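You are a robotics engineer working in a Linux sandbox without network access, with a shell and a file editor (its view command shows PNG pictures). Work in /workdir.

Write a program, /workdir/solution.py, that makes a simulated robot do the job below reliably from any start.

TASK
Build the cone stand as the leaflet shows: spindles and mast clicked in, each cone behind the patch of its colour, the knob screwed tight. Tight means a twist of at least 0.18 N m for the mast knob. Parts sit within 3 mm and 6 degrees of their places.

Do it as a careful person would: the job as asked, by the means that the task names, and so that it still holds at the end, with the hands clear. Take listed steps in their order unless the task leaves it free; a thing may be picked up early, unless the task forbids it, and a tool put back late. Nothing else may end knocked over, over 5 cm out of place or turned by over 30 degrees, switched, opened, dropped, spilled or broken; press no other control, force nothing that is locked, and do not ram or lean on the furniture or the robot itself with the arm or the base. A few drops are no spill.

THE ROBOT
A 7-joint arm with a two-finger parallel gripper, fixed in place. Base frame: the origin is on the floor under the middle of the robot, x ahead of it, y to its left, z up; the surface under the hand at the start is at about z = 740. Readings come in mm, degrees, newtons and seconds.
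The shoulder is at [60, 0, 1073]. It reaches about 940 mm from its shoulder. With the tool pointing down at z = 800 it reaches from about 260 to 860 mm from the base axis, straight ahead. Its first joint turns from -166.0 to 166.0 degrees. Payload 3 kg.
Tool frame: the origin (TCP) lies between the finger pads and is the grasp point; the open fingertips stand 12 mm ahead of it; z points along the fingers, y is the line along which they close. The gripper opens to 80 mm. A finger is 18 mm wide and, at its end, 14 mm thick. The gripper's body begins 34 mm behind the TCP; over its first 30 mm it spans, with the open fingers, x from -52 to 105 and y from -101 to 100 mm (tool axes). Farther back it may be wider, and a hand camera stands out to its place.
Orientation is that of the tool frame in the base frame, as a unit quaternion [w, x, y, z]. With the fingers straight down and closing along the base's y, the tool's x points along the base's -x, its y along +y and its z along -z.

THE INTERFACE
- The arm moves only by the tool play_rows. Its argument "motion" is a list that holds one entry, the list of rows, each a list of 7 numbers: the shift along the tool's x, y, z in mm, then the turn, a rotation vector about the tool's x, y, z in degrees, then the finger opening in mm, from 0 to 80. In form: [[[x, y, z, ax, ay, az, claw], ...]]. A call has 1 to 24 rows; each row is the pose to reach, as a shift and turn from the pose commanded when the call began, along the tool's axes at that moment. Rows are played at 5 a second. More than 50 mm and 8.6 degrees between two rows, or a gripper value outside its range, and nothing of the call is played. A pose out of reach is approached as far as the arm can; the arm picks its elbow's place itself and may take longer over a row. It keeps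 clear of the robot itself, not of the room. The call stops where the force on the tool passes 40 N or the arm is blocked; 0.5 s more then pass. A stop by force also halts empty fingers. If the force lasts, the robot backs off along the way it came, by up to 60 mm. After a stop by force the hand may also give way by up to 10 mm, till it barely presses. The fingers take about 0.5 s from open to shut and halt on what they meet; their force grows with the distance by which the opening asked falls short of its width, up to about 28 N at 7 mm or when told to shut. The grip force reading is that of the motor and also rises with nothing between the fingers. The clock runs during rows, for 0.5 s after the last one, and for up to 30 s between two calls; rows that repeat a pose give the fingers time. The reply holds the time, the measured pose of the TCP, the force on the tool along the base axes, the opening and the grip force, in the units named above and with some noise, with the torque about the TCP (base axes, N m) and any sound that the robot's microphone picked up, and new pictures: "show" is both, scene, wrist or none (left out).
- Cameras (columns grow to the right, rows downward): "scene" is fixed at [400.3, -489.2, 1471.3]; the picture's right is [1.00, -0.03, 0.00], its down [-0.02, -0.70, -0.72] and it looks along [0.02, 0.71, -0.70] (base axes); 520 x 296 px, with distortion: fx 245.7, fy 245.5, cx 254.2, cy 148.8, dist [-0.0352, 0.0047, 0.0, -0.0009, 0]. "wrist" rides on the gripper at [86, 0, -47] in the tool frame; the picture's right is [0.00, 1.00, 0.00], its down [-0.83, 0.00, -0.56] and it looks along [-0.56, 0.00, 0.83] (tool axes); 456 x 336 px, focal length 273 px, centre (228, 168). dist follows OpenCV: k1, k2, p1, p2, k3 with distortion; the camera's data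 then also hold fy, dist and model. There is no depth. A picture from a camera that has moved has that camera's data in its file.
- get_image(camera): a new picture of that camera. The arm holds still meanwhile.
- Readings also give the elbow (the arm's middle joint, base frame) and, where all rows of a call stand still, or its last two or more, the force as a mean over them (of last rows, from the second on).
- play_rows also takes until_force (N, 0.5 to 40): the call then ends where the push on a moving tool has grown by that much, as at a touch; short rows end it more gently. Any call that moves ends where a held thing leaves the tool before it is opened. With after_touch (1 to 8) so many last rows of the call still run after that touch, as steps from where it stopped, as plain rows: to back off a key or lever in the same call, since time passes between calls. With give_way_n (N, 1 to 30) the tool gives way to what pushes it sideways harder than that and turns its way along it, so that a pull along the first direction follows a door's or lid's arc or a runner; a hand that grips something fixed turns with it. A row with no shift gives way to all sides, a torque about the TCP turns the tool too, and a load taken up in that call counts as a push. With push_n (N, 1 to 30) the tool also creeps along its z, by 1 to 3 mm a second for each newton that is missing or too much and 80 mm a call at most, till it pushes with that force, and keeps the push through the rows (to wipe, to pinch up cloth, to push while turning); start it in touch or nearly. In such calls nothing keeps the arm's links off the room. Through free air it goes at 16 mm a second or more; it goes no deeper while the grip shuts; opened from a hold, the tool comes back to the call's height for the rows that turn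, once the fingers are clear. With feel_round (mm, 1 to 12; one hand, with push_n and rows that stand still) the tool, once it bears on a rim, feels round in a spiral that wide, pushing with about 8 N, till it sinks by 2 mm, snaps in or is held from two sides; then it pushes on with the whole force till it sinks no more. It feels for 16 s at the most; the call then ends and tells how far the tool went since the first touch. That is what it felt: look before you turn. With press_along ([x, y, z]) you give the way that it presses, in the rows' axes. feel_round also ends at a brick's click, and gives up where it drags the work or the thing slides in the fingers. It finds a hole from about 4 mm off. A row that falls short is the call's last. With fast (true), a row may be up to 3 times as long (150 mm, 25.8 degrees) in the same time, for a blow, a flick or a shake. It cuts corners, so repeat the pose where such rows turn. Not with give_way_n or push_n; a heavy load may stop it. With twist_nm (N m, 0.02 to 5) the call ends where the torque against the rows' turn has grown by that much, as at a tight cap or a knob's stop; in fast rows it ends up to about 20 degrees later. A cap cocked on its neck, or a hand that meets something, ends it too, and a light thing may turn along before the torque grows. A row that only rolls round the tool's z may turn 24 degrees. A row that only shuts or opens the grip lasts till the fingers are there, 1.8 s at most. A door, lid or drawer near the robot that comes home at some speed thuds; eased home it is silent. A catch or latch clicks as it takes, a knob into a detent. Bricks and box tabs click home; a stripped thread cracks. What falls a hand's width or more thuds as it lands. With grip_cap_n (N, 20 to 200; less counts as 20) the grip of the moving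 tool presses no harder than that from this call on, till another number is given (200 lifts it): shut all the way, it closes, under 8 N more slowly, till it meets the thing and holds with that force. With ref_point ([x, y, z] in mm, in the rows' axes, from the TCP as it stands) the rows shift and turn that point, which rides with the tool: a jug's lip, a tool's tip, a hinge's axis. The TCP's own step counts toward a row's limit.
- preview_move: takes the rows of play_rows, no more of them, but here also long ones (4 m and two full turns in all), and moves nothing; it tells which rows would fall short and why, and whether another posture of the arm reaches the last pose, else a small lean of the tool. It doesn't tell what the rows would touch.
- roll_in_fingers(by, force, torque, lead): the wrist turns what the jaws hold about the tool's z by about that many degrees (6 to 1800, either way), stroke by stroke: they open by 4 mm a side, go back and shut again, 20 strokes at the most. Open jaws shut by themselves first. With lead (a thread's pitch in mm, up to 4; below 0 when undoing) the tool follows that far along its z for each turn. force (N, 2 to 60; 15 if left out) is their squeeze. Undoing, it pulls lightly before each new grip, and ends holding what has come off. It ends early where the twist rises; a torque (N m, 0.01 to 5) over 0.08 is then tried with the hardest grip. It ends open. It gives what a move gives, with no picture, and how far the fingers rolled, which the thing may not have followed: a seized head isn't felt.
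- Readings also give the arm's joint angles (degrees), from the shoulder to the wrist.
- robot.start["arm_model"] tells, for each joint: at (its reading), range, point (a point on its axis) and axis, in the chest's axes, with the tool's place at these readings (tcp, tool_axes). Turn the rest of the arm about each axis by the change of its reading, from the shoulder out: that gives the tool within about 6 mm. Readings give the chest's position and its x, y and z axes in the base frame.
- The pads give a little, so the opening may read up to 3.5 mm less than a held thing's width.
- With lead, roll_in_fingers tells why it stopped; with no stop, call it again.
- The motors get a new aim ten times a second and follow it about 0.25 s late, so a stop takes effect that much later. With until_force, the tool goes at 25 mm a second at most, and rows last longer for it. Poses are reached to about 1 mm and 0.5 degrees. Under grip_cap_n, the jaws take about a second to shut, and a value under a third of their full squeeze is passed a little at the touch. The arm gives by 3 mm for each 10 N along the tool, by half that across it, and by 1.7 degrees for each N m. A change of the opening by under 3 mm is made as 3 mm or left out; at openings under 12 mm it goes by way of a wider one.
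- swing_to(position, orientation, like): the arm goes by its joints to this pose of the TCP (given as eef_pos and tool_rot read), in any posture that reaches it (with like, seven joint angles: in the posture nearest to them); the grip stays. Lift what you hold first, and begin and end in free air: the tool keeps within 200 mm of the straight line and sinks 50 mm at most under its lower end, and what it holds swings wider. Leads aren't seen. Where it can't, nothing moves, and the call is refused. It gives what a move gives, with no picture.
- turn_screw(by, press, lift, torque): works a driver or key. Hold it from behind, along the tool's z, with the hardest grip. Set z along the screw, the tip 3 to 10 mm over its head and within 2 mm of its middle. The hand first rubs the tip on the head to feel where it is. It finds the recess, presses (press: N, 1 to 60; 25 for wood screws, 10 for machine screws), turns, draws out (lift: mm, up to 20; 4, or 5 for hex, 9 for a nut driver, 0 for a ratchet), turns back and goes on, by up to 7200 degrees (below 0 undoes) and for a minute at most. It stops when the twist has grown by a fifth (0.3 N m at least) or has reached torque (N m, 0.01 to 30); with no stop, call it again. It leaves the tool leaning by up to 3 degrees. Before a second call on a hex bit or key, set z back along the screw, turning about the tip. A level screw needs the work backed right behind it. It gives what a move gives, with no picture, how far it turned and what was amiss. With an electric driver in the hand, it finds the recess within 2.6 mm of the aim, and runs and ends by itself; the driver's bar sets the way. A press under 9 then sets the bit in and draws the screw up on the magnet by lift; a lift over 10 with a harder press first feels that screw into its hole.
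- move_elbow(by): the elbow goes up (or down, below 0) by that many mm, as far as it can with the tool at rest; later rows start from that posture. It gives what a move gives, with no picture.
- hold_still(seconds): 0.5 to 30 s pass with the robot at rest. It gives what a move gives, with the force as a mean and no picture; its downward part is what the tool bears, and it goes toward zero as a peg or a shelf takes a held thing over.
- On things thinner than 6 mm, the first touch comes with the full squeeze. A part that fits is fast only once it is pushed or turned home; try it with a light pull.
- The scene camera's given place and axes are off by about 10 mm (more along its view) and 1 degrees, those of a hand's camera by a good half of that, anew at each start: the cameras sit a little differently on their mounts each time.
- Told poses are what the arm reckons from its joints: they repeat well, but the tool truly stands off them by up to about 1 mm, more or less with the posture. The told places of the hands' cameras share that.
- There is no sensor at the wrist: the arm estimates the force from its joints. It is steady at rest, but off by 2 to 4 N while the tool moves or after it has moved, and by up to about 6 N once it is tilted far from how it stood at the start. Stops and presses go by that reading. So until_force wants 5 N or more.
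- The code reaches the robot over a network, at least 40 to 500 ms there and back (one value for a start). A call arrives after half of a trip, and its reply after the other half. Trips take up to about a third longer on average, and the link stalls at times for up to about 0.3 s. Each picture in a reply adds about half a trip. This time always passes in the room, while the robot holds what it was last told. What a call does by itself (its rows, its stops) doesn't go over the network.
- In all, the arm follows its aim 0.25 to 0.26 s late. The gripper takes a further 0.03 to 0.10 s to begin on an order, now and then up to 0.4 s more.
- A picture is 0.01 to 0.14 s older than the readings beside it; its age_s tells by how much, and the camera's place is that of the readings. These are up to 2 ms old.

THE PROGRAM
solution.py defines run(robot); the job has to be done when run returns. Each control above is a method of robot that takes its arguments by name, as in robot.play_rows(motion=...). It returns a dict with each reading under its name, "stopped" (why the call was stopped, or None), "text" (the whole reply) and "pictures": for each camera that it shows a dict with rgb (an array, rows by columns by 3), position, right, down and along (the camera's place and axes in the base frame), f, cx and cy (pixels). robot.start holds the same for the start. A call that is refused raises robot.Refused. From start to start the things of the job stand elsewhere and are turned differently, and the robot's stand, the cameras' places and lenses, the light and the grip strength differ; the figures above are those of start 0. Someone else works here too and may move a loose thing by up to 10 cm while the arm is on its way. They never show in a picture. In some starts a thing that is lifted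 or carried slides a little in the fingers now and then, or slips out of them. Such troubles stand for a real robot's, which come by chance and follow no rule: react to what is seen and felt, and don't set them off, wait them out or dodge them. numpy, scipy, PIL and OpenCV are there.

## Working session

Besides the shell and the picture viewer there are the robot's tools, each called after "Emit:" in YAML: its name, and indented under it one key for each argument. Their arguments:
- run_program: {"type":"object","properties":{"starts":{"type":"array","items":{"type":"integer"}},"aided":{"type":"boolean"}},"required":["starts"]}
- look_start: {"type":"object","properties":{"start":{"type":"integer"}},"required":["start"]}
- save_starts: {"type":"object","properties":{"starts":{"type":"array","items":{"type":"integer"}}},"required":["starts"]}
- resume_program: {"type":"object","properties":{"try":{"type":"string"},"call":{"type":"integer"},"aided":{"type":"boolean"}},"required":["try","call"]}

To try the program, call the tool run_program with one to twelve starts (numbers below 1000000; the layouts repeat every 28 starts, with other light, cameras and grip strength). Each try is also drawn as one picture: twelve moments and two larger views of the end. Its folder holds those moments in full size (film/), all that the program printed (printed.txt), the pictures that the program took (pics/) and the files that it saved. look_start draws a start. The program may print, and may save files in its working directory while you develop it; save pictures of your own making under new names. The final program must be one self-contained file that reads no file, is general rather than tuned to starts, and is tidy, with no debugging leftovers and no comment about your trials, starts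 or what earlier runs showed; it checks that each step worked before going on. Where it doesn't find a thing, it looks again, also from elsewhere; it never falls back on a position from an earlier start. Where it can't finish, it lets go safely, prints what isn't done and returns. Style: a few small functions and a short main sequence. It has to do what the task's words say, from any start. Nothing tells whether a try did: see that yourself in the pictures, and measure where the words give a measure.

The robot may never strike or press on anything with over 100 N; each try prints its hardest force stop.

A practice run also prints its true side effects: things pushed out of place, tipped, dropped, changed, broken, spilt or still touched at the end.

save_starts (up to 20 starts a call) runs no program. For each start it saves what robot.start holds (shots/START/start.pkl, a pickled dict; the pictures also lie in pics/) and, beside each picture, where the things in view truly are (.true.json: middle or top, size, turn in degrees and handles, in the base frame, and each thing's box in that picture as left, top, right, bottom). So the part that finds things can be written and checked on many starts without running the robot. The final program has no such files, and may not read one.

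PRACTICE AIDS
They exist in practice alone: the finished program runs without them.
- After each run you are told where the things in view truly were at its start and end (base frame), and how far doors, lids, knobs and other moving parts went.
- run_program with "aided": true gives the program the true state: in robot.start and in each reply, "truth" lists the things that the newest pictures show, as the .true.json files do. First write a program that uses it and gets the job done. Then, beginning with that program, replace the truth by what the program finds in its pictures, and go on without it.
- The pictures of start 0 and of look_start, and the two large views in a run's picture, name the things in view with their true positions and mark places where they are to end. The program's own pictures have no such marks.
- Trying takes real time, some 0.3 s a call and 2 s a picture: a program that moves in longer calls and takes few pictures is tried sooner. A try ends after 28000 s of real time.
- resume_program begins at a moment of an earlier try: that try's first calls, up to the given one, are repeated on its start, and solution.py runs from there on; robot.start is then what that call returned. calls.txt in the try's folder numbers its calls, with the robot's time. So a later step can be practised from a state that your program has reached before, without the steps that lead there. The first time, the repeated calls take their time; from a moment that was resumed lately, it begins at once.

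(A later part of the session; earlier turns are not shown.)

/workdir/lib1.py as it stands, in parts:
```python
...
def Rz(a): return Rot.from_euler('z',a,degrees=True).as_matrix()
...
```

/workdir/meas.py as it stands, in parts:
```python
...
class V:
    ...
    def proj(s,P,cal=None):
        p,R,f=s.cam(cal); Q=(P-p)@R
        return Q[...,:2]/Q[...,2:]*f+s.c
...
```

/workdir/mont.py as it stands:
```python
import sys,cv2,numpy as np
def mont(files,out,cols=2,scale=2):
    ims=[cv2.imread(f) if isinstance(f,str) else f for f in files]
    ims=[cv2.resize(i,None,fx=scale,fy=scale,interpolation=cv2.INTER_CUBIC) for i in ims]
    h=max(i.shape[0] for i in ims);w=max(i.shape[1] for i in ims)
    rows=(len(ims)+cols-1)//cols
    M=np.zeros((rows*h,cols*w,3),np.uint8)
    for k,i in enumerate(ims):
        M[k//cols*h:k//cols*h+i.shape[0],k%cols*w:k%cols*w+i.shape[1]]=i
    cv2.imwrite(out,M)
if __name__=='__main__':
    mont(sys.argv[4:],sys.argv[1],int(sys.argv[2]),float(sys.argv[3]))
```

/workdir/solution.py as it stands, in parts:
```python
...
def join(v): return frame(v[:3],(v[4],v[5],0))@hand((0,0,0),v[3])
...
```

Emit:
run_program:
  starts: [4,7,8,14,16,17,20,22]
  aided: true

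```text
start 4: the program ran to its end; ended at 75 s after 55 calls; force stops 0; side effects: none; picture: runs/011_start4/film.png
truly, at the start (base frame, mm): cone stand base middle [661.0, 321.0, 760.0], turned 57.0 degrees; cone dish middle [339.0, 448.0, 752.0], turned -51.0 degrees; cone holder middle [379.0, 533.0, 765.0], turned 115.0 degrees; overlock cone middle [843.0, 176.0, 798.0], turned -38.0 degrees; cone dish middle [460.0, 313.0, 752.0], turned -7.0 degrees; cone holder middle [550.0, 350.0, 752.0], turned 47.0 degrees; overlock cone middle [782.0, 97.0, 798.0], turned -38.0 degrees; cone dish middle [446.0, 513.0, 752.0], turned 141.0 degrees; cone holder middle [567.0, 419.0, 765.0], turned 134.0 degrees; overlock cone middle [914.0, 120.0, 798.0], turned -38.0 degrees; cone dish middle [469.0, 603.0, 752.0], turned 118.0 degrees; cone holder middle [547.0, 535.0, 765.0], turned -180.0 degrees; overlock cone middle [852.0, 41.0, 798.0], turned -38.0 degrees; thread guide bar middle [939.0, 30.0, 754.0], turned 52.0 degrees; square mast middle [924.0, 205.0, 840.0], turned -38.0 degrees; mast knob middle [772.0, 12.0, 758.0], turned -38.0 degrees
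truly, at the end (base frame, mm): cone stand base middle [661.0, 321.0, 760.0], turned 57.0 degrees; cone dish middle [339.0, 448.0, 752.0], turned -51.0 degrees; cone holder middle [379.0, 533.0, 765.0], turned 115.0 degrees; overlock cone middle [843.0, 176.0, 798.0], turned -38.0 degrees; cone dish middle [460.0, 313.0, 752.0], turned -7.0 degrees; cone holder middle [550.0, 350.0, 752.0], turned 47.0 degrees; overlock cone middle [782.0, 97.0, 798.0], turned -38.0 degrees; cone dish middle [446.0, 513.0, 752.0], turned 141.0 degrees; cone holder middle [567.0, 419.0, 765.0], turned 134.0 degrees; overlock cone middle [914.0, 120.0, 798.0], turned -38.0 degrees; cone dish middle [469.0, 603.0, 752.0], turned 118.0 degrees; cone holder middle [547.0, 535.0, 765.0], turned -180.0 degrees; overlock cone middle [852.0, 41.0, 798.0], turned -38.0 degrees; thread guide bar middle [939.0, 30.0, 754.0], turned 52.0 degrees; spindle middle [636.0, 517.0, 788.0], turned -45.0 degrees; square mast middle [924.0, 205.0, 840.0], turned -38.0 degrees
short 214 None [162.6, -45.6, -37.9, 154.4, -50.6, 78.9, 2.3]
short 408 None [162.6, -45.6, -37.8, 154.4, -50.6, 78.8, 2.4]
short 179 None [162.6, -45.6, -37.8, 154.4, -50.6, 78.8, 2.4]

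start 7: the program crashed; ended at 5 s after 3 calls; force stops 0; side effects: none; picture: runs/011_start7/film.png
truly, at the start (base frame, mm): cone stand base middle [775.0, 323.0, 760.0], turned 34.0 degrees; cone dish middle [305.0, 540.0, 752.0], turned 124.0 degrees; cone holder middle [495.0, 348.0, 757.0], turned 161.0 degrees; overlock cone middle [845.0, 196.0, 798.0], turned -12.0 degrees; cone dish middle [407.0, 414.0, 752.0], turned -45.0 degrees; cone holder middle [475.0, 586.0, 765.0], turned -45.0 degrees; overlock cone middle [788.0, 124.0, 798.0], turned -45.0 degrees; cone dish middle [397.0, 581.0, 752.0], turned -140.0 degrees; cone holder middle [426.0, 641.0, 765.0], turned -88.0 degrees; overlock cone middle [923.0, 131.0, 798.0], turned -45.0 degrees; cone dish middle [511.0, 449.0, 752.0], turned 128.0 degrees; cone holder middle [561.0, 525.0, 765.0], turned -35.0 degrees; overlock cone middle [852.0, 60.0, 798.0], turned -45.0 degrees; thread guide bar middle [937.0, 39.0, 754.0], turned 45.0 degrees; spindle middle [481.0, 671.0, 788.0], turned -45.0 degrees; spindle middle [521.0, 632.0, 788.0], turned -45.0 degrees
truly, at the end (base frame, mm): cone stand base middle [775.0, 323.0, 760.0], turned 34.0 degrees; cone dish middle [305.0, 540.0, 752.0], turned 124.0 degrees; cone holder middle [495.0, 348.0, 757.0], turned 161.0 degrees; overlock cone middle [845.0, 196.0, 798.0], turned -12.0 degrees; cone dish middle [407.0, 414.0, 752.0], turned -45.0 degrees; cone holder middle [475.0, 586.0, 765.0], turned -45.0 degrees; overlock cone middle [788.0, 124.0, 798.0], turned -45.0 degrees; cone dish middle [397.0, 581.0, 752.0], turned -140.0 degrees; cone holder middle [426.0, 641.0, 765.0], turned -88.0 degrees; overlock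 cone middle [923.0, 131.0, 798.0], turned -45.0 degrees; cone dish middle [511.0, 449.0, 752.0], turned 128.0 degrees; cone holder middle [561.0, 525.0, 765.0], turned -35.0 degrees; overlock cone middle [852.0, 60.0, 798.0], turned -45.0 degrees; thread guide bar middle [937.0, 39.0, 754.0], turned 45.0 degrees; spindle middle [481.0, 671.0, 788.0], turned -45.0 degrees; spindle middle [521.0, 632.0, 788.0], turned -45.0 degrees
Traceback (most recent call last):
  File "solution.py", line 33, in run
    r=(520,750)[k%2]; a.go(look(np.array([60+r*np.cos(np.radians(az)),r*np.sin(np.radians(az)),740]),395,az+90)); a.pic(f's{k}')
                      ~~~~^^^^^^^^^^^^^^^^^^^^^^^^^^^^^^^^^^^^^^^^^^^^^^^^^^^^^^^^^^^^^^^^^^^^^^^^^^^^^^^^^^^^^^
  File "solution.py", line 23, in go
    s.take(s.r.play_rows(motion=[[[*map(float,r[:3,3]),*map(float,Rotation.from_matrix(r[:3,:3]).as_rotvec(degrees=True)),g] for r in rows]]))
           ~~~~~~~~~~~~~^^^^^^^^^^^^^^^^^^^^^^^^^^^^^^^^^^^^^^^^^^^^^^^^^^^^^^^^^^^^^^^^^^^^^^^^^^^^^^^^^^^^^^^^^^^^^^^^^^^^^^^^^^^^^^^^^^^^^
Refused: row 1 steps farther than a row can; nothing moved

start 8: the program ran to its end; ended at 80 s after 55 calls; force stops 0; side effects: none; picture: runs/011_start8/film.png
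truly, at the start (base frame, mm): cone stand base middle [369.0, 584.0, 760.0], turned 91.0 degrees; cone dish middle [-69.0, 437.0, 752.0], turned -4.0 degrees; cone holder middle [-103.0, 677.0, 765.0], turned 88.0 degrees; overlock cone middle [515.0, 644.0, 798.0], turned 3.0 degrees; cone dish middle [25.0, 432.0, 752.0], turned 151.0 degrees; cone holder middle [-9.0, 594.0, 765.0], turned -123.0 degrees; overlock cone middle [521.0, 544.0, 798.0], turned 3.0 degrees; cone dish middle [-97.0, 579.0, 752.0], turned 12.0 degrees; cone holder middle [1.0, 544.0, 765.0], turned -91.0 degrees; overlock cone middle [605.0, 648.0, 798.0], turned 3.0 degrees; cone dish middle [150.0, 511.0, 744.0], turned -100.0 degrees; cone holder middle [60.0, 582.0, 765.0], turned -152.0 degrees; overlock cone middle [610.0, 549.0, 798.0], turned 3.0 degrees; thread guide bar middle [683.0, 597.0, 754.0], turned 93.0 degrees; spindle middle [-90.0, 715.0, 788.0], turned -1.0 degrees; spindle middle [-34.0, 715.0, 788.0], turned -1.0 degrees
truly, at the end (base frame, mm): cone stand base middle [369.0, 584.0, 760.0], turned 91.0 degrees; cone dish middle [-69.0, 437.0, 752.0], turned -4.0 degrees; cone holder middle [-103.0, 677.0, 765.0], turned 88.0 degrees; cone dish middle [25.0, 432.0, 752.0], turned 151.0 degrees; cone holder middle [-9.0, 594.0, 765.0], turned -123.0 degrees; overlock cone middle [521.0, 544.0, 798.0], turned 3.0 degrees; cone dish middle [-97.0, 579.0, 752.0], turned 12.0 degrees; cone holder middle [1.0, 544.0, 765.0], turned -91.0 degrees; cone dish middle [150.0, 511.0, 744.0], turned -100.0 degrees; cone holder middle [60.0, 582.0, 765.0], turned -152.0 degrees; overlock cone middle [610.0, 549.0, 798.0], turned 3.0 degrees; mast knob middle [569.0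, 473.0, 758.0], turned 3.0 degrees; cone board middle [593.0, 593.0, 758.0], turned 3.0 degrees

start 14: the program ran to its end; ended at 80 s after 55 calls; force stops 0; side effects: none; picture: runs/011_start14/film.png
truly, at the start (base frame, mm): cone stand base middle [739.0, 266.0, 760.0], turned 30.0 degrees; cone dish middle [318.0, 392.0, 752.0], turned 52.0 degrees; cone holder middle [341.0, 493.0, 765.0], turned -87.0 degrees; overlock cone middle [861.0, 124.0, 798.0], turned -47.0 degrees; cone dish middle [379.0, 338.0, 752.0], turned 38.0 degrees; cone holder middle [515.0, 368.0, 765.0], turned 65.0 degrees; overlock cone middle [815.0, 63.0, 798.0], turned -157.0 degrees; cone dish middle [456.0, 538.0, 752.0], turned -71.0 degrees; cone holder middle [535.0, 421.0, 765.0], turned -142.0 degrees; overlock cone middle [923.0, 58.0, 798.0], turned -47.0 degrees; cone dish middle [469.0, 405.0, 752.0], turned -45.0 degrees; cone holder middle [623.0, 420.0, 752.0], turned 73.0 degrees; overlock cone middle [867.0, -2.0, 798.0], turned 169.0 degrees; thread guide bar middle [935.0, -34.0, 754.0], turned 43.0 degrees; spindle middle [482.0, 600.0, 788.0], turned -45.0 degrees; spindle middle [521.0, 561.0, 788.0], turned -45.0 degrees
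truly, at the end (base frame, mm): cone stand base middle [739.0, 266.0, 760.0], turned 30.0 degrees; cone dish middle [318.0, 392.0, 752.0], turned 52.0 degrees; cone holder middle [341.0, 493.0, 765.0], turned -87.0 degrees; overlock cone middle [861.0, 124.0, 798.0], turned -47.0 degrees; cone dish middle [379.0, 338.0, 752.0], turned 38.0 degrees; cone holder middle [515.0, 368.0, 765.0], turned 65.0 degrees; overlock cone middle [815.0, 63.0, 798.0], turned -157.0 degrees; cone dish middle [456.0, 538.0, 752.0], turned -71.0 degrees; cone holder middle [535.0, 421.0, 765.0], turned -142.0 degrees; overlock cone middle [923.0, 58.0, 798.0], turned -47.0 degrees; cone dish middle [469.0, 405.0, 752.0], turned -45.0 degrees; cone holder middle [623.0, 420.0, 752.0], turned 73.0 degrees; overlock cone middle [867.0, -2.0, 798.0], turned 169.0 degrees; thread guide bar middle [935.0, -34.0, 754.0], turned 43.0 degrees; spindle middle [600.0, 482.0, 788.0], turned -45.0 degrees; square mast middle [945.0, 141.0, 840.0], turned -47.0 degrees
short 132 None [162.2, -17.6, -39.3, 137.5, -42.3, 65.8, -19.7]
short 243 None [164.4, -5.4, -43.1, 127.8, -36.1, 63.4, -31.5]

start 16: the program ran to its end; ended at 74 s after 55 calls; force stops 0; side effects: none; picture: runs/011_start16/film.png
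truly, at the start (base frame, mm): cone stand base middle [515.0, 266.0, 760.0], turned 62.0 degrees; cone dish middle [172.0, 377.0, 752.0], turned 37.0 degrees; cone holder middle [392.0, 482.0, 765.0], turned 62.0 degrees; overlock cone middle [718.0, 124.0, 798.0], turned -45.0 degrees; cone dish middle [305.0, 312.0, 752.0], turned 156.0 degrees; cone holder middle [334.0, 515.0, 765.0], turned -45.0 degrees; overlock cone middle [647.0, 53.0, 798.0], turned -45.0 degrees; cone dish middle [264.0, 469.0, 752.0], turned -45.0 degrees; cone holder middle [444.0, 385.0, 752.0], turned -129.0 degrees; overlock cone middle [781.0, 60.0, 798.0], turned -45.0 degrees; cone dish middle [330.0, 417.0, 752.0], turned -9.0 degrees; cone holder middle [388.0, 321.0, 752.0], turned -140.0 degrees; overlock cone middle [711.0, -10.0, 798.0], turned -45.0 degrees; thread guide bar middle [841.0, 33.0, 754.0], turned -133.0 degrees; spindle middle [340.0, 600.0, 788.0], turned -45.0 degrees; spindle middle [380.0, 561.0, 788.0], turned -45.0 degrees
truly, at the end (base frame, mm): cone stand base middle [515.0, 266.0, 760.0], turned 62.0 degrees; cone dish middle [172.0, 377.0, 752.0], turned 37.0 degrees; cone holder middle [392.0, 482.0, 765.0], turned 62.0 degrees; overlock cone middle [718.0, 124.0, 798.0], turned -45.0 degrees; cone dish middle [305.0, 312.0, 752.0], turned 156.0 degrees; cone holder middle [334.0, 515.0, 765.0], turned -45.0 degrees; overlock cone middle [647.0, 53.0, 798.0], turned -45.0 degrees; cone dish middle [264.0, 469.0, 752.0], turned -45.0 degrees; cone holder middle [444.0, 385.0, 752.0], turned -129.0 degrees; overlock cone middle [781.0, 60.0, 798.0], turned -45.0 degrees; cone dish middle [330.0, 417.0, 752.0], turned -9.0 degrees; cone holder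 middle [388.0, 321.0, 752.0], turned -140.0 degrees; overlock cone middle [711.0, -10.0, 798.0], turned -45.0 degrees; thread guide bar middle [841.0, 33.0, 754.0], turned -133.0 degrees; square mast middle [801.0, 144.0, 840.0], turned -45.0 degrees; mast knob middle [628.0, -55.0, 758.0], turned -2.0 degrees
short 109 None [163.6, -11.6, -40.8, 132.3, -36.5, 64.0, -10.9]
short 265 None [163.6, -10.8, -40.9, 131.7, -36.1, 63.6, -11.7]

start 17: the program ran to its end; ended at 76 s after 55 calls; force stops 0; side effects: none; picture: runs/011_start17/film.png
truly, at the start (base frame, mm): cone stand base middle [727.0, 316.0, 760.0], turned 66.0 degrees; cone dish middle [340.0, 408.0, 752.0], turned -42.0 degrees; cone holder middle [442.0, 558.0, 765.0], turned -66.0 degrees; overlock cone middle [859.0, 129.0, 798.0], turned -50.0 degrees; cone dish middle [410.0, 301.0, 752.0], turned -105.0 degrees; cone holder middle [488.0, 520.0, 765.0], turned -44.0 degrees; overlock cone middle [782.0, 65.0, 798.0], turned -50.0 degrees; cone dish middle [368.0, 506.0, 752.0], turned -115.0 degrees; cone holder middle [513.0, 320.0, 752.0], turned 62.0 degrees; overlock cone middle [920.0, 70.0, 798.0], turned 136.0 degrees; cone dish middle [438.0, 448.0, 752.0], turned -133.0 degrees; cone holder middle [550.0, 447.0, 765.0], turned -42.0 degrees; overlock cone middle [840.0, -4.0, 798.0], turned -50.0 degrees; thread guide bar middle [923.0, -33.0, 754.0], turned 40.0 degrees; spindle middle [469.0, 608.0, 788.0], turned -42.0 degrees; spindle middle [510.0, 570.0, 788.0], turned -42.0 degrees
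truly, at the end (base frame, mm): cone stand base middle [727.0, 316.0, 760.0], turned 66.0 degrees; cone dish middle [340.0, 408.0, 752.0], turned -42.0 degrees; cone holder middle [442.0, 558.0, 765.0], turned -66.0 degrees; overlock cone middle [859.0, 129.0, 798.0], turned -50.0 degrees; cone dish middle [410.0, 301.0, 752.0], turned -105.0 degrees; cone holder middle [488.0, 520.0, 765.0], turned -44.0 degrees; overlock cone middle [782.0, 65.0, 798.0], turned -50.0 degrees; cone dish middle [368.0, 506.0, 752.0], turned -115.0 degrees; cone holder middle [513.0, 320.0, 752.0], turned 62.0 degrees; overlock cone middle [920.0, 70.0, 798.0], turned 136.0 degrees; cone dish middle [438.0, 448.0, 752.0], turned -133.0 degrees; cone holder middle [550.0, 447.0, 765.0], turned -42.0 degrees; overlock cone middle [840.0, -4.0, 798.0], turned -50.0 degrees; thread guide bar middle [923.0, -33.0, 754.0], turned 40.0 degrees; spindle middle [469.0, 608.0, 788.0], turned -42.0 degrees; spindle middle [510.0, 570.0, 788.0], turned -42.0 degrees
short 179 None [160.4, -31.1, -39.6, 146.1, -47.5, 69.9, -6.3]
short 151 None [139.9, 13.3, -21.6, 107.9, -27.9, 65.8, -47.8]

start 20: the program ran to its end; ended at 86 s after 55 calls; force stops 0; side effects: none; picture: runs/011_start20/film.png
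truly, at the start (base frame, mm): cone stand base middle [592.0, 268.0, 760.0], turned 35.0 degrees; cone dish middle [181.0, 465.0, 752.0], turned 127.0 degrees; cone holder middle [245.0, 541.0, 765.0], turned -124.0 degrees; overlock cone middle [724.0, 154.0, 798.0], turned -40.0 degrees; cone dish middle [307.0, 613.0, 752.0], turned -141.0 degrees; cone holder middle [379.0, 571.0, 765.0], turned 169.0 degrees; overlock cone middle [659.0, 78.0, 798.0], turned -40.0 degrees; cone dish middle [291.0, 485.0, 752.0], turned -118.0 degrees; cone holder middle [482.0, 474.0, 765.0], turned -129.0 degrees; overlock cone middle [792.0, 95.0, 798.0], turned -40.0 degrees; cone dish middle [363.0, 441.0, 752.0], turned -45.0 degrees; cone holder middle [417.0, 358.0, 752.0], turned 38.0 degrees; overlock cone middle [728.0, 19.0, 798.0], turned -40.0 degrees; thread guide bar middle [814.0, 5.0, 754.0], turned 50.0 degrees; spindle middle [375.0, 636.0, 788.0], turned -45.0 degrees; spindle middle [415.0, 596.0, 788.0], turned -45.0 degrees
truly, at the end (base frame, mm): cone stand base middle [592.0, 268.0, 760.0], turned 35.0 degrees; cone dish middle [181.0, 465.0, 752.0], turned 127.0 degrees; cone holder middle [245.0, 541.0, 765.0], turned -124.0 degrees; overlock cone middle [724.0, 154.0, 798.0], turned -40.0 degrees; cone dish middle [307.0, 613.0, 752.0], turned -141.0 degrees; cone holder middle [379.0, 571.0, 765.0], turned 169.0 degrees; overlock cone middle [659.0, 78.0, 798.0], turned -40.0 degrees; cone dish middle [291.0, 485.0, 752.0], turned -118.0 degrees; cone holder middle [482.0, 474.0, 765.0], turned -129.0 degrees; cone dish middle [363.0, 441.0, 752.0], turned -45.0 degrees; cone holder middle [417.0, 358.0, 752.0], turned 38.0 degrees; overlock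 cone middle [728.0, 19.0, 798.0], turned -40.0 degrees; thread guide bar middle [814.0, 5.0, 754.0], turned 50.0 degrees; spindle middle [375.0, 636.0, 788.0], turned -45.0 degrees; spindle middle [415.0, 596.0, 788.0], turned -45.0 degrees; spindle middle [455.0, 557.0, 788.0], turned -45.0 degrees
short 138 None [162.7, -21.3, -40.0, 139.5, -41.7, 66.6, -4.3]
short 239 None [160.2, -4.3, -39.3, 126.8, -33.0, 63.2, -23.5]

start 22: the program ran to its end; ended at 79 s after 55 calls; force stops 0; side effects: none; picture: runs/011_start22/film.png
truly, at the start (base frame, mm): cone stand base middle [762.0, 292.0, 760.0], turned 45.0 degrees; cone dish middle [297.0, 496.0, 752.0], turned 9.0 degrees; cone holder middle [373.0, 593.0, 765.0], turned -106.0 degrees; overlock cone middle [832.0, 206.0, 798.0], turned -132.0 degrees; cone dish middle [388.0, 436.0, 752.0], turned -50.0 degrees; cone holder middle [409.0, 539.0, 765.0], turned -74.0 degrees; overlock cone middle [779.0, 136.0, 798.0], turned -49.0 degrees; cone dish middle [453.0, 492.0, 752.0], turned -145.0 degrees; cone holder middle [507.0, 559.0, 765.0], turned -50.0 degrees; overlock cone middle [914.0, 134.0, 798.0], turned -49.0 degrees; cone dish middle [501.0, 345.0, 744.0], turned 158.0 degrees; cone holder middle [429.0, 611.0, 765.0], turned 100.0 degrees; overlock cone middle [838.0, 68.0, 798.0], turned -49.0 degrees; thread guide bar middle [921.0, 41.0, 754.0], turned 41.0 degrees; spindle middle [485.0, 686.0, 788.0], turned -50.0 degrees; spindle middle [521.0, 643.0, 788.0], turned -50.0 degrees
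truly, at the end (base frame, mm): cone stand base middle [762.0, 292.0, 760.0], turned 45.0 degrees; cone dish middle [297.0, 496.0, 752.0], turned 9.0 degrees; cone holder middle [373.0, 593.0, 765.0], turned -106.0 degrees; overlock cone middle [832.0, 206.0, 798.0], turned -132.0 degrees; cone dish middle [388.0, 436.0, 752.0], turned -50.0 degrees; cone holder middle [409.0, 539.0, 765.0], turned -74.0 degrees; overlock cone middle [779.0, 136.0, 798.0], turned -49.0 degrees; cone dish middle [453.0, 492.0, 752.0], turned -145.0 degrees; cone holder middle [507.0, 559.0, 765.0], turned -50.0 degrees; overlock cone middle [914.0, 134.0, 798.0], turned -49.0 degrees; cone dish middle [501.0, 345.0, 744.0], turned 158.0 degrees; cone holder middle [429.0, 611.0, 765.0], turned 100.0 degrees; overlock cone middle [838.0, 68.0, 798.0], turned -49.0 degrees; thread guide bar middle [921.0, 41.0, 754.0], turned 41.0 degrees; spindle middle [485.0, 686.0, 788.0], turned -50.0 degrees; spindle middle [521.0, 643.0, 788.0], turned -50.0 degrees
short 131 None [159.2, -19.4, -36.8, 138.6, -38.8, 65.2, -0.6]
short 235 None [160.4, -3.6, -39.6, 126.1, -31.9, 62.5, -19.6]
```

```bash
cd /workdir
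python - <<'EOF'
import pickle,numpy as np
from mont import mont
L=pickle.load(open('runs/011_start16/log.pkl','rb'))
for n,r,l in L: print(n,l['eef_pos'],l['joint angles'],l['elbow'])
mont([r['pictures']['wrist']['rgb'][:,:,::-1] for n,r,l in L][3:23],'v/a.png',5,.85)
EOF
ls -la --time-style=full-iso runs/011_start*/log.pkl
```

```text
s0 [-130.3, 443.6, 1050.9] [163.6, -11.6, -40.8, 132.3, -36.5, 64.0, -10.9] [77.9, 51.1, 1395.0]
s1 [-132.4, 447.2, 1051.1] [163.6, -10.8, -40.9, 131.7, -36.1, 63.6, -11.7] [72.9, 52.1, 1395.2]
s2 [-74.4, 505.3, 1047.0] [146.2, 2.9, -31.3, 120.7, -33.4, 70.3, -60.1] [12.0, 84.1, 1385.1]
s3 [15.2, 750.0, 1049.4] [112.5, 47.7, -19.6, 55.9, -19.5, 83.5, -78.6] [-24.0, 275.0, 1228.2]
s4 [106.7, 519.6, 1046.7] [119.1, 2.4, -23.9, 121.2, -34.4, 70.2, -58.9] [46.0, 94.0, 1386.1]
s5 [275.4, 720.1, 1048.2] [96.0, 49.5, -26.7, 55.1, -14.1, 83.5, -80.7] [66.9, 290.2, 1222.0]
s6 [282.1, 472.0, 1045.5] [108.8, 2.6, -33.8, 121.5, -34.1, 69.6, -59.3] [77.0, 92.9, 1385.8]
s7 [507.8, 603.4, 1047.5] [78.9, 51.0, -32.6, 54.8, -9.0, 83.5, -82.6] [160.0, 274.9, 1218.0]
s8 [430.1, 367.5, 1045.1] [101.4, 3.4, -46.6, 121.4, -33.2, 69.4, -59.6] [103.9, 84.9, 1385.0]
s9 [687.9, 413.2, 1047.4] [61.8, 52.4, -38.8, 55.2, -4.0, 82.8, -84.6] [242.0, 231.0, 1215.2]
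s10 [531.9, 219.5, 1044.8] [93.6, 3.8, -59.0, 122.0, -32.6, 68.5, -60.1] [127.0, 68.0, 1384.9]
s11 [792.8, 172.7, 1047.0] [44.0, 54.5, -44.3, 54.7, 0.4, 82.9, -86.2] [310.1, 160.9, 1207.9]
s12 [579.4, 43.8, 1046.4] [85.5, 6.1, -71.8, 121.7, -29.4, 67.7, -62.5] [143.0, 53.0, 1384.0]
s13 [806.2, -86.0, 1047.1] [26.2, 55.4, -48.2, 55.6, 3.8, 82.6, -87.7] [349.1, 73.2, 1206.9]
s14 [564.3, -136.6, 1047.5] [75.8, 16.3, -84.7, 122.1, -19.4, 64.4, -70.1] [163.0, 72.8, 1374.0]
s15 [731.1, -337.6, 1048.0] [7.6, 56.7, -51.9, 55.8, 6.8, 82.5, -88.8] [358.0, -26.1, 1204.0]
c180 [515.7, 265.5, 1025.0] [51.4, -0.6, -21.1, 126.4, -0.2, 54.0, -179.9] [129.1, 39.0, 1390.1]
c90 [515.1, 266.2, 1025.0] [48.6, -0.6, -18.2, 126.3, -0.3, 54.3, -89.5] [129.1, 39.0, 1390.1]
c0 [515.1, 265.7, 1025.1] [45.9, -0.6, -15.6, 126.4, -0.2, 54.3, 0.1] [129.1, 39.0, 1390.1]
c-90 [514.6, 266.5, 1025.5] [43.4, -0.8, -13.0, 126.6, 0.0, 53.9, 89.8] [128.0, 38.8, 1390.1]
ct [537.5, 228.3, 1031.6] [34.4, 5.0, -19.6, 120.0, 36.8, 70.6, 56.9] [162.0, 37.0, 1380.8]
n0 [514.5, 265.8, 869.6] [45.4, 15.8, -14.6, 132.0, 7.5, 33.0, -5.2] [188.9, 101.9, 1355.0]
n90 [515.2, 266.1, 870.4] [29.8, 15.2, 0.4, 132.2, 0.4, 32.5, -90.7] [200.8, 80.9, 1355.9]
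n180 [514.8, 265.8, 870.4] [18.2, 15.5, 11.8, 132.3, -6.4, 32.5, -175.1] [209.0, 67.0, 1356.0]
nt [514.9, 266.2, 869.5] [36.5, 16.4, -9.8, 148.1, -16.4, -14.9, -165.4] [203.1, 88.0, 1352.8]
-rw-r--r-- 1 agent agent 11644555 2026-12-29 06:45:17.858303208 +0000 runs/011_start14/log.pkl
-rw-r--r-- 1 agent agent 11644502 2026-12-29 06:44:58.639547613 +0000 runs/011_start16/log.pkl
-rw-r--r-- 1 agent agent 11644265 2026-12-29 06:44:59.998302454 +0000 runs/011_start17/log.pkl
-rw-r--r-- 1 agent agent 11644284 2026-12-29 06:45:21.058303343 +0000 runs/011_start20/log.pkl
-rw-r--r-- 1 agent agent 11644352 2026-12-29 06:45:15.222303097 +0000 runs/011_start22/log.pkl
-rw-r--r-- 1 agent agent 11644784 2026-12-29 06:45:16.942303169 +0000 runs/011_start4/log.pkl
-rw-r--r-- 1 agent agent 11643927 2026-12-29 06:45:01.710302527 +0000 runs/011_start8/log.pkl
```

View /workdir/v/a.png

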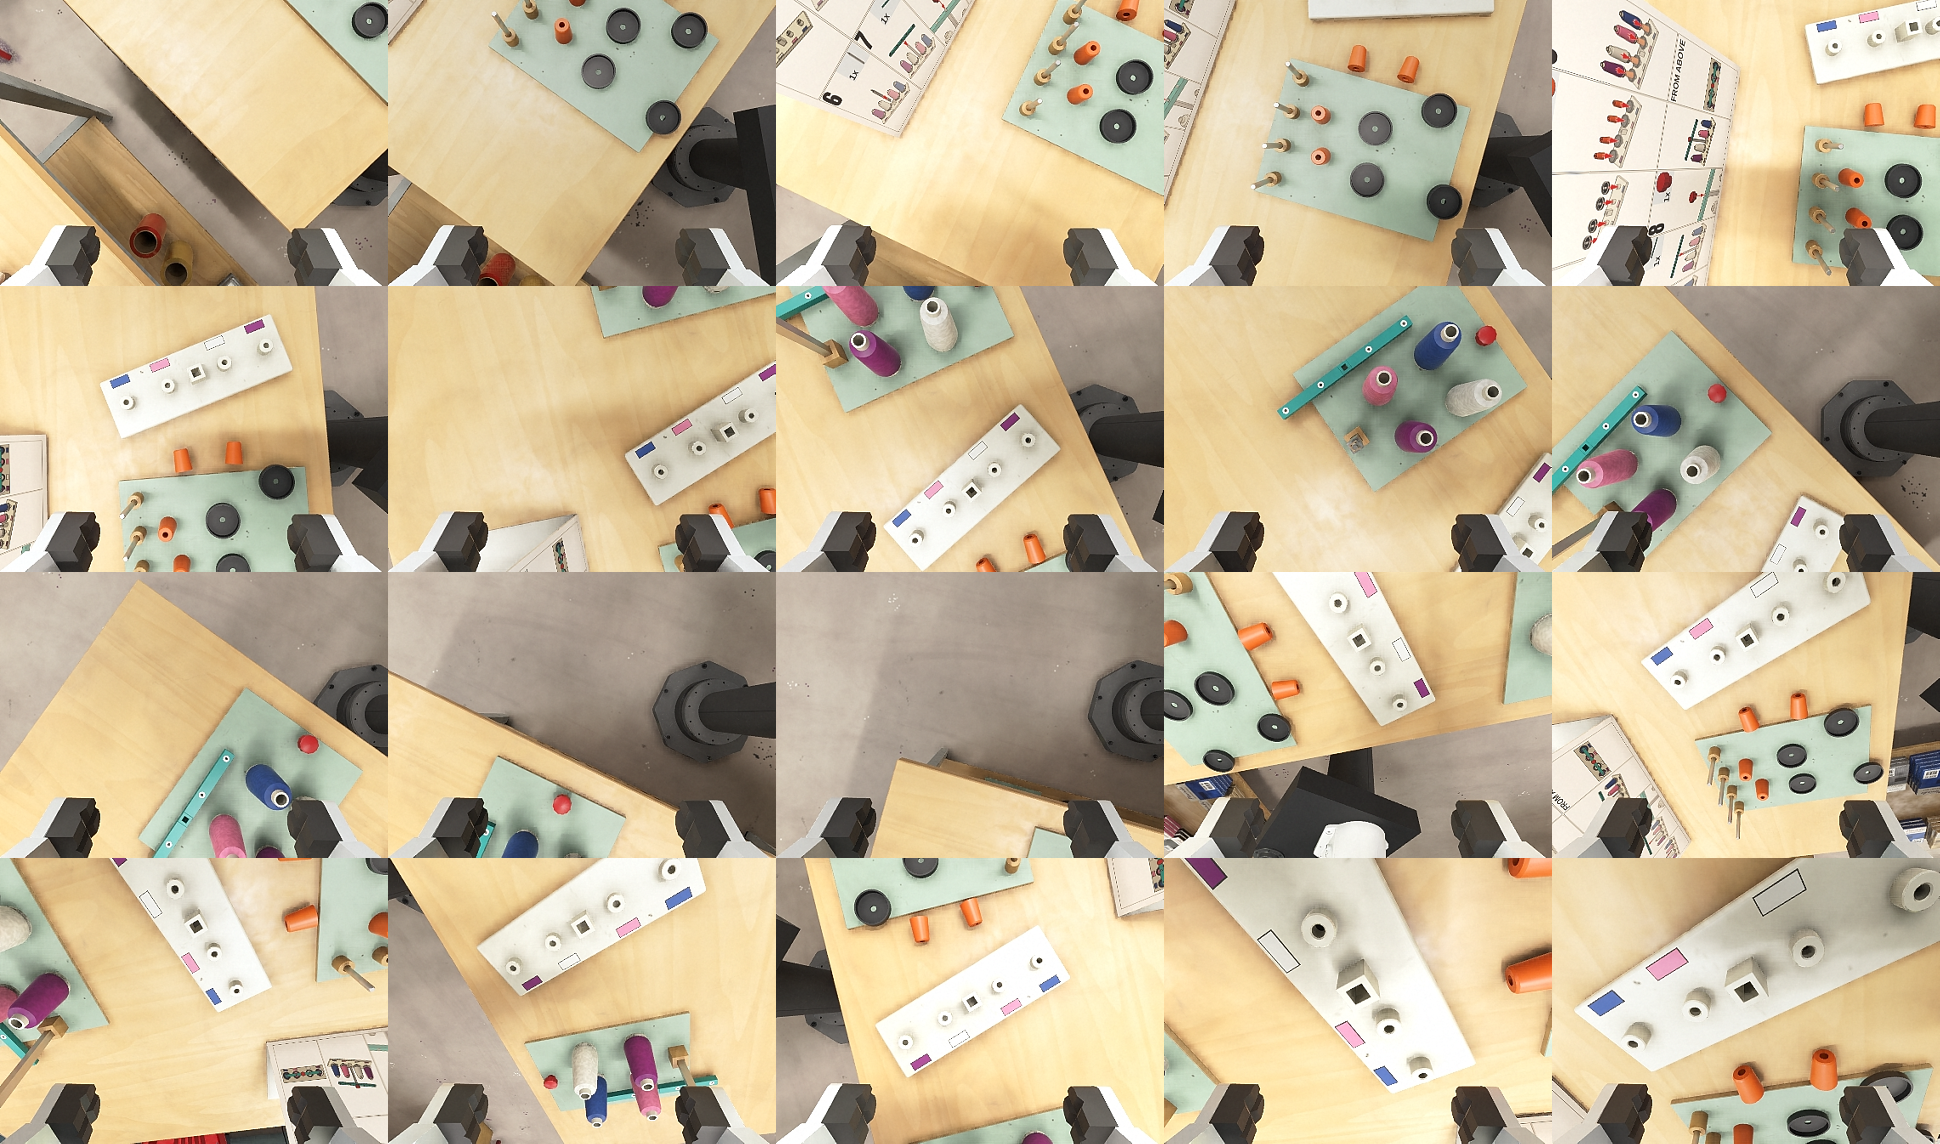

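```bash
cd /workdir && cat > c1.py <<'EOF'
import pickle,numpy as np,cv2,glob
from meas import V
from lib1 import Rz
def hsv(c):
    h=cv2.cvtColor(np.float32(c).reshape(-1,1,3)/255,cv2.COLOR_RGB2HSV).reshape(-1,3); return h
for f in sorted(glob.glob('runs/011_start*/log.pkl')):
    L=pickle.load(open(f,'rb')); T={}
    for n,r,l in L:
        for t in r['truth']: T[(t['name'],tuple(t['centre']))]=t
    D={}
    for n,r,l in L[:21]:
        v=V(r['pictures']['wrist']); med=np.median(v.img[:240].max(2))
        def add(k,P):
            u=v.proj(np.array(P,float)).round().astype(int)
            if 3<u[0]<452 and 3<u[1]<235: D.setdefault(k,[]).append(np.median(v.img[u[1]-1:u[1]+2,u[0]-1:u[0]+2].reshape(-1,3),0))
        for i,t in enumerate(T.values()):
            c=np.array(t['centre'],float);R=Rz(t['yaw'])
            if 'base' in t['name']:
                for x in(-83,83): add('base',c+R@[x,-25,-6]); add('base',c+R@[x,30,-6]); add('wood',c+R@[x,-70,-20]); add('wood',c+R@[x,70,-20])
                for x in(-118,48,118): add(f'p{x}',c+R@[x,-39,-6])
            if 'holder' in t['name']: add('holder',c-[0,0,8]); 
            if 'spindle board' in t['name']: add('mat',c*[1,1,0]+[0,0,748]);add('mat',c*[1,1,0]+[0,0,748]+R@[90,0,0]);add('mat',c*[1,1,0]+[0,0,748]+R@[-90,0,0])
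            if 'dish' in t['name']: add('dish',c+[0,14,0])
            if 'knob' in t['name']: add('knob',c+[0,0,8])
            if 'overl' in t['name']: add(f'cone{i}',c)
            if 'bar' in t['name']: add('bar',c+R@[-83,0,6]); add('bar',c+R@[83,0,6])
    print(f)
    o=[]
    for k,c in D.items():
        h=hsv(c); m=np.median(h[:,0]); h[:,0]=(h[:,0]-m+180)%360-180+m; q=np.percentile(h,[15,85],axis=0)
        o.append(f"{k} h{q[0,0]:.0f}-{q[1,0]:.0f} s{q[0,1]*100:.0f}-{q[1,1]*100:.0f} v{q[0,2]*100:.0f}-{q[1,2]*100:.0f}")
    print('  ','; '.join(o))
print([t for t in T.values() if 'board' in t['name'] or 'leaf' in t['name']], set(k[0] for k in T))
EOF
python c1.py
```

```text
runs/011_start14/log.pkl
   dish h37-45 s16-19 v24-43; holder h20-24 s61-90 v81-96; base h47-60 s6-14 v88-100; wood h40-43 s28-45 v87-99; p-118 h326-328 s54-58 v51-69; p48 h349-350 s27-29 v90-99; p118 h223-224 s37-40 v63-72; cone3 h329-359 s46-65 v47-67; cone6 h41-44 s18-24 v75-88; cone9 h352-352 s37-47 v74-85; cone12 h222-222 s27-27 v59-59; bar h158-162 s37-48 v72-74; knob h2-5 s67-78 v74-80
runs/011_start16/log.pkl
   dish h0-49 s2-4 v28-37; holder h18-23 s64-83 v73-99; wood h35-41 s27-41 v85-98; base h47-60 s1-7 v89-100; p48 h334-335 s28-29 v95-99; p118 h223-223 s48-50 v73-79; p-118 h314-316 s50-57 v49-59; cone3 h319-324 s53-63 v47-49; cone6 h41-42 s8-11 v71-82; cone9 h343-369 s32-48 v65-78; bar h174-176 s48-60 v61-77; cone12 h222-224 s52-59 v42-53; knob h-0-0 s67-70 v73-78
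runs/011_start17/log.pkl
   dish h33-60 s10-13 v16-30; holder h17-19 s78-88 v40-80; wood h33-36 s43-53 v69-88; base h45-48 s14-19 v79-92; p48 h349-401 s20-42 v82-91; p-118 h322-343 s40-58 v38-49; p118 h191-223 s23-47 v50-57; cone3 h325-331 s61-64 v28-35; cone6 h38-41 s25-31 v48-57; cone9 h350-350 s53-53 v50-50; cone12 h218-220 s48-56 v25-34; bar h166-167 s53-60 v43-51
runs/011_start20/log.pkl
   dish h27-35 s15-19 v27-48; holder h18-22 s60-87 v68-91; wood h34-39 s33-47 v81-92; base h37-41 s10-14 v85-93; p-118 h323-325 s55-58 v54-62; p48 h345-347 s32-33 v88-93; p118 h224-226 s37-43 v61-64; cone3 h328-349 s52-65 v41-60; cone6 h36-41 s14-21 v78-84; cone9 h349-384 s35-52 v39-67; bar h30-170 s43-59 v54-66; cone12 h225-227 s40-49 v35-47
runs/011_start22/log.pkl
   dish h30-60 s3-6 v25-48; holder h17-21 s52-84 v55-96; base h41-46 s5-9 v88-98; wood h34-39 s27-43 v81-97; p-118 h315-316 s54-57 v49-59; p48 h337-338 s32-34 v91-96; p118 h222-223 s49-50 v70-75; cone3 h324-347 s31-61 v38-55; cone6 h36-48 s17-26 v40-77; cone9 h344-345 s43-48 v73-79; cone12 h212-221 s11-45 v33-45; bar h88-174 s38-56 v63-74
runs/011_start4/log.pkl
   dish h23-31 s13-17 v15-26; holder h16-19 s73-89 v50-75; wood h31-34 s45-53 v58-69; base h37-39 s15-22 v65-72; p-118 h325-334 s48-62 v34-40; p48 h347-350 s38-44 v66-69; p118 h225-228 s38-50 v37-43; cone3 h331-365 s40-67 v25-55; cone6 h32-36 s26-31 v32-52; cone9 h356-356 s39-39 v51-51; cone12 h64-197 s28-49 v28-50; bar h164-169 s42-53 v45-48; knob h1-2 s72-75 v56-58
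runs/011_start8/log.pkl
   dish h50-118 s2-12 v18-42; holder h18-20 s71-95 v47-81; wood h35-40 s34-46 v71-86; base h53-63 s7-10 v79-91; p118 h222-246 s19-54 v59-66; p-118 h319-388 s14-48 v46-77; p48 h342-357 s27-37 v77-87; cone3 h322-335 s39-61 v38-42; cone6 h45-62 s12-26 v46-75; cone12 h221-222 s53-54 v34-42; knob h1-4 s53-72 v61-80; cone9 h344-345 s44-50 v65-67; bar h123-241 s31-56 v65-78
[] {'spindle', 'cone dish', 'mast knob', 'cone stand base', 'cone holder', 'thread guide bar', 'overlock cone', 'square mast'}
```

```bash
cd /workdir && python - <<'EOF'
import pickle,numpy as np
from mont import mont
ims=[]
for s in range(28):
    st=pickle.load(open(f'shots/{s}/start.pkl','rb')); ims.append(st['pictures']['wrist']['rgb'][:,:,::-1])
mont(ims,'v/a.png',7,.6)
EOF
```

```text
(no output)
```

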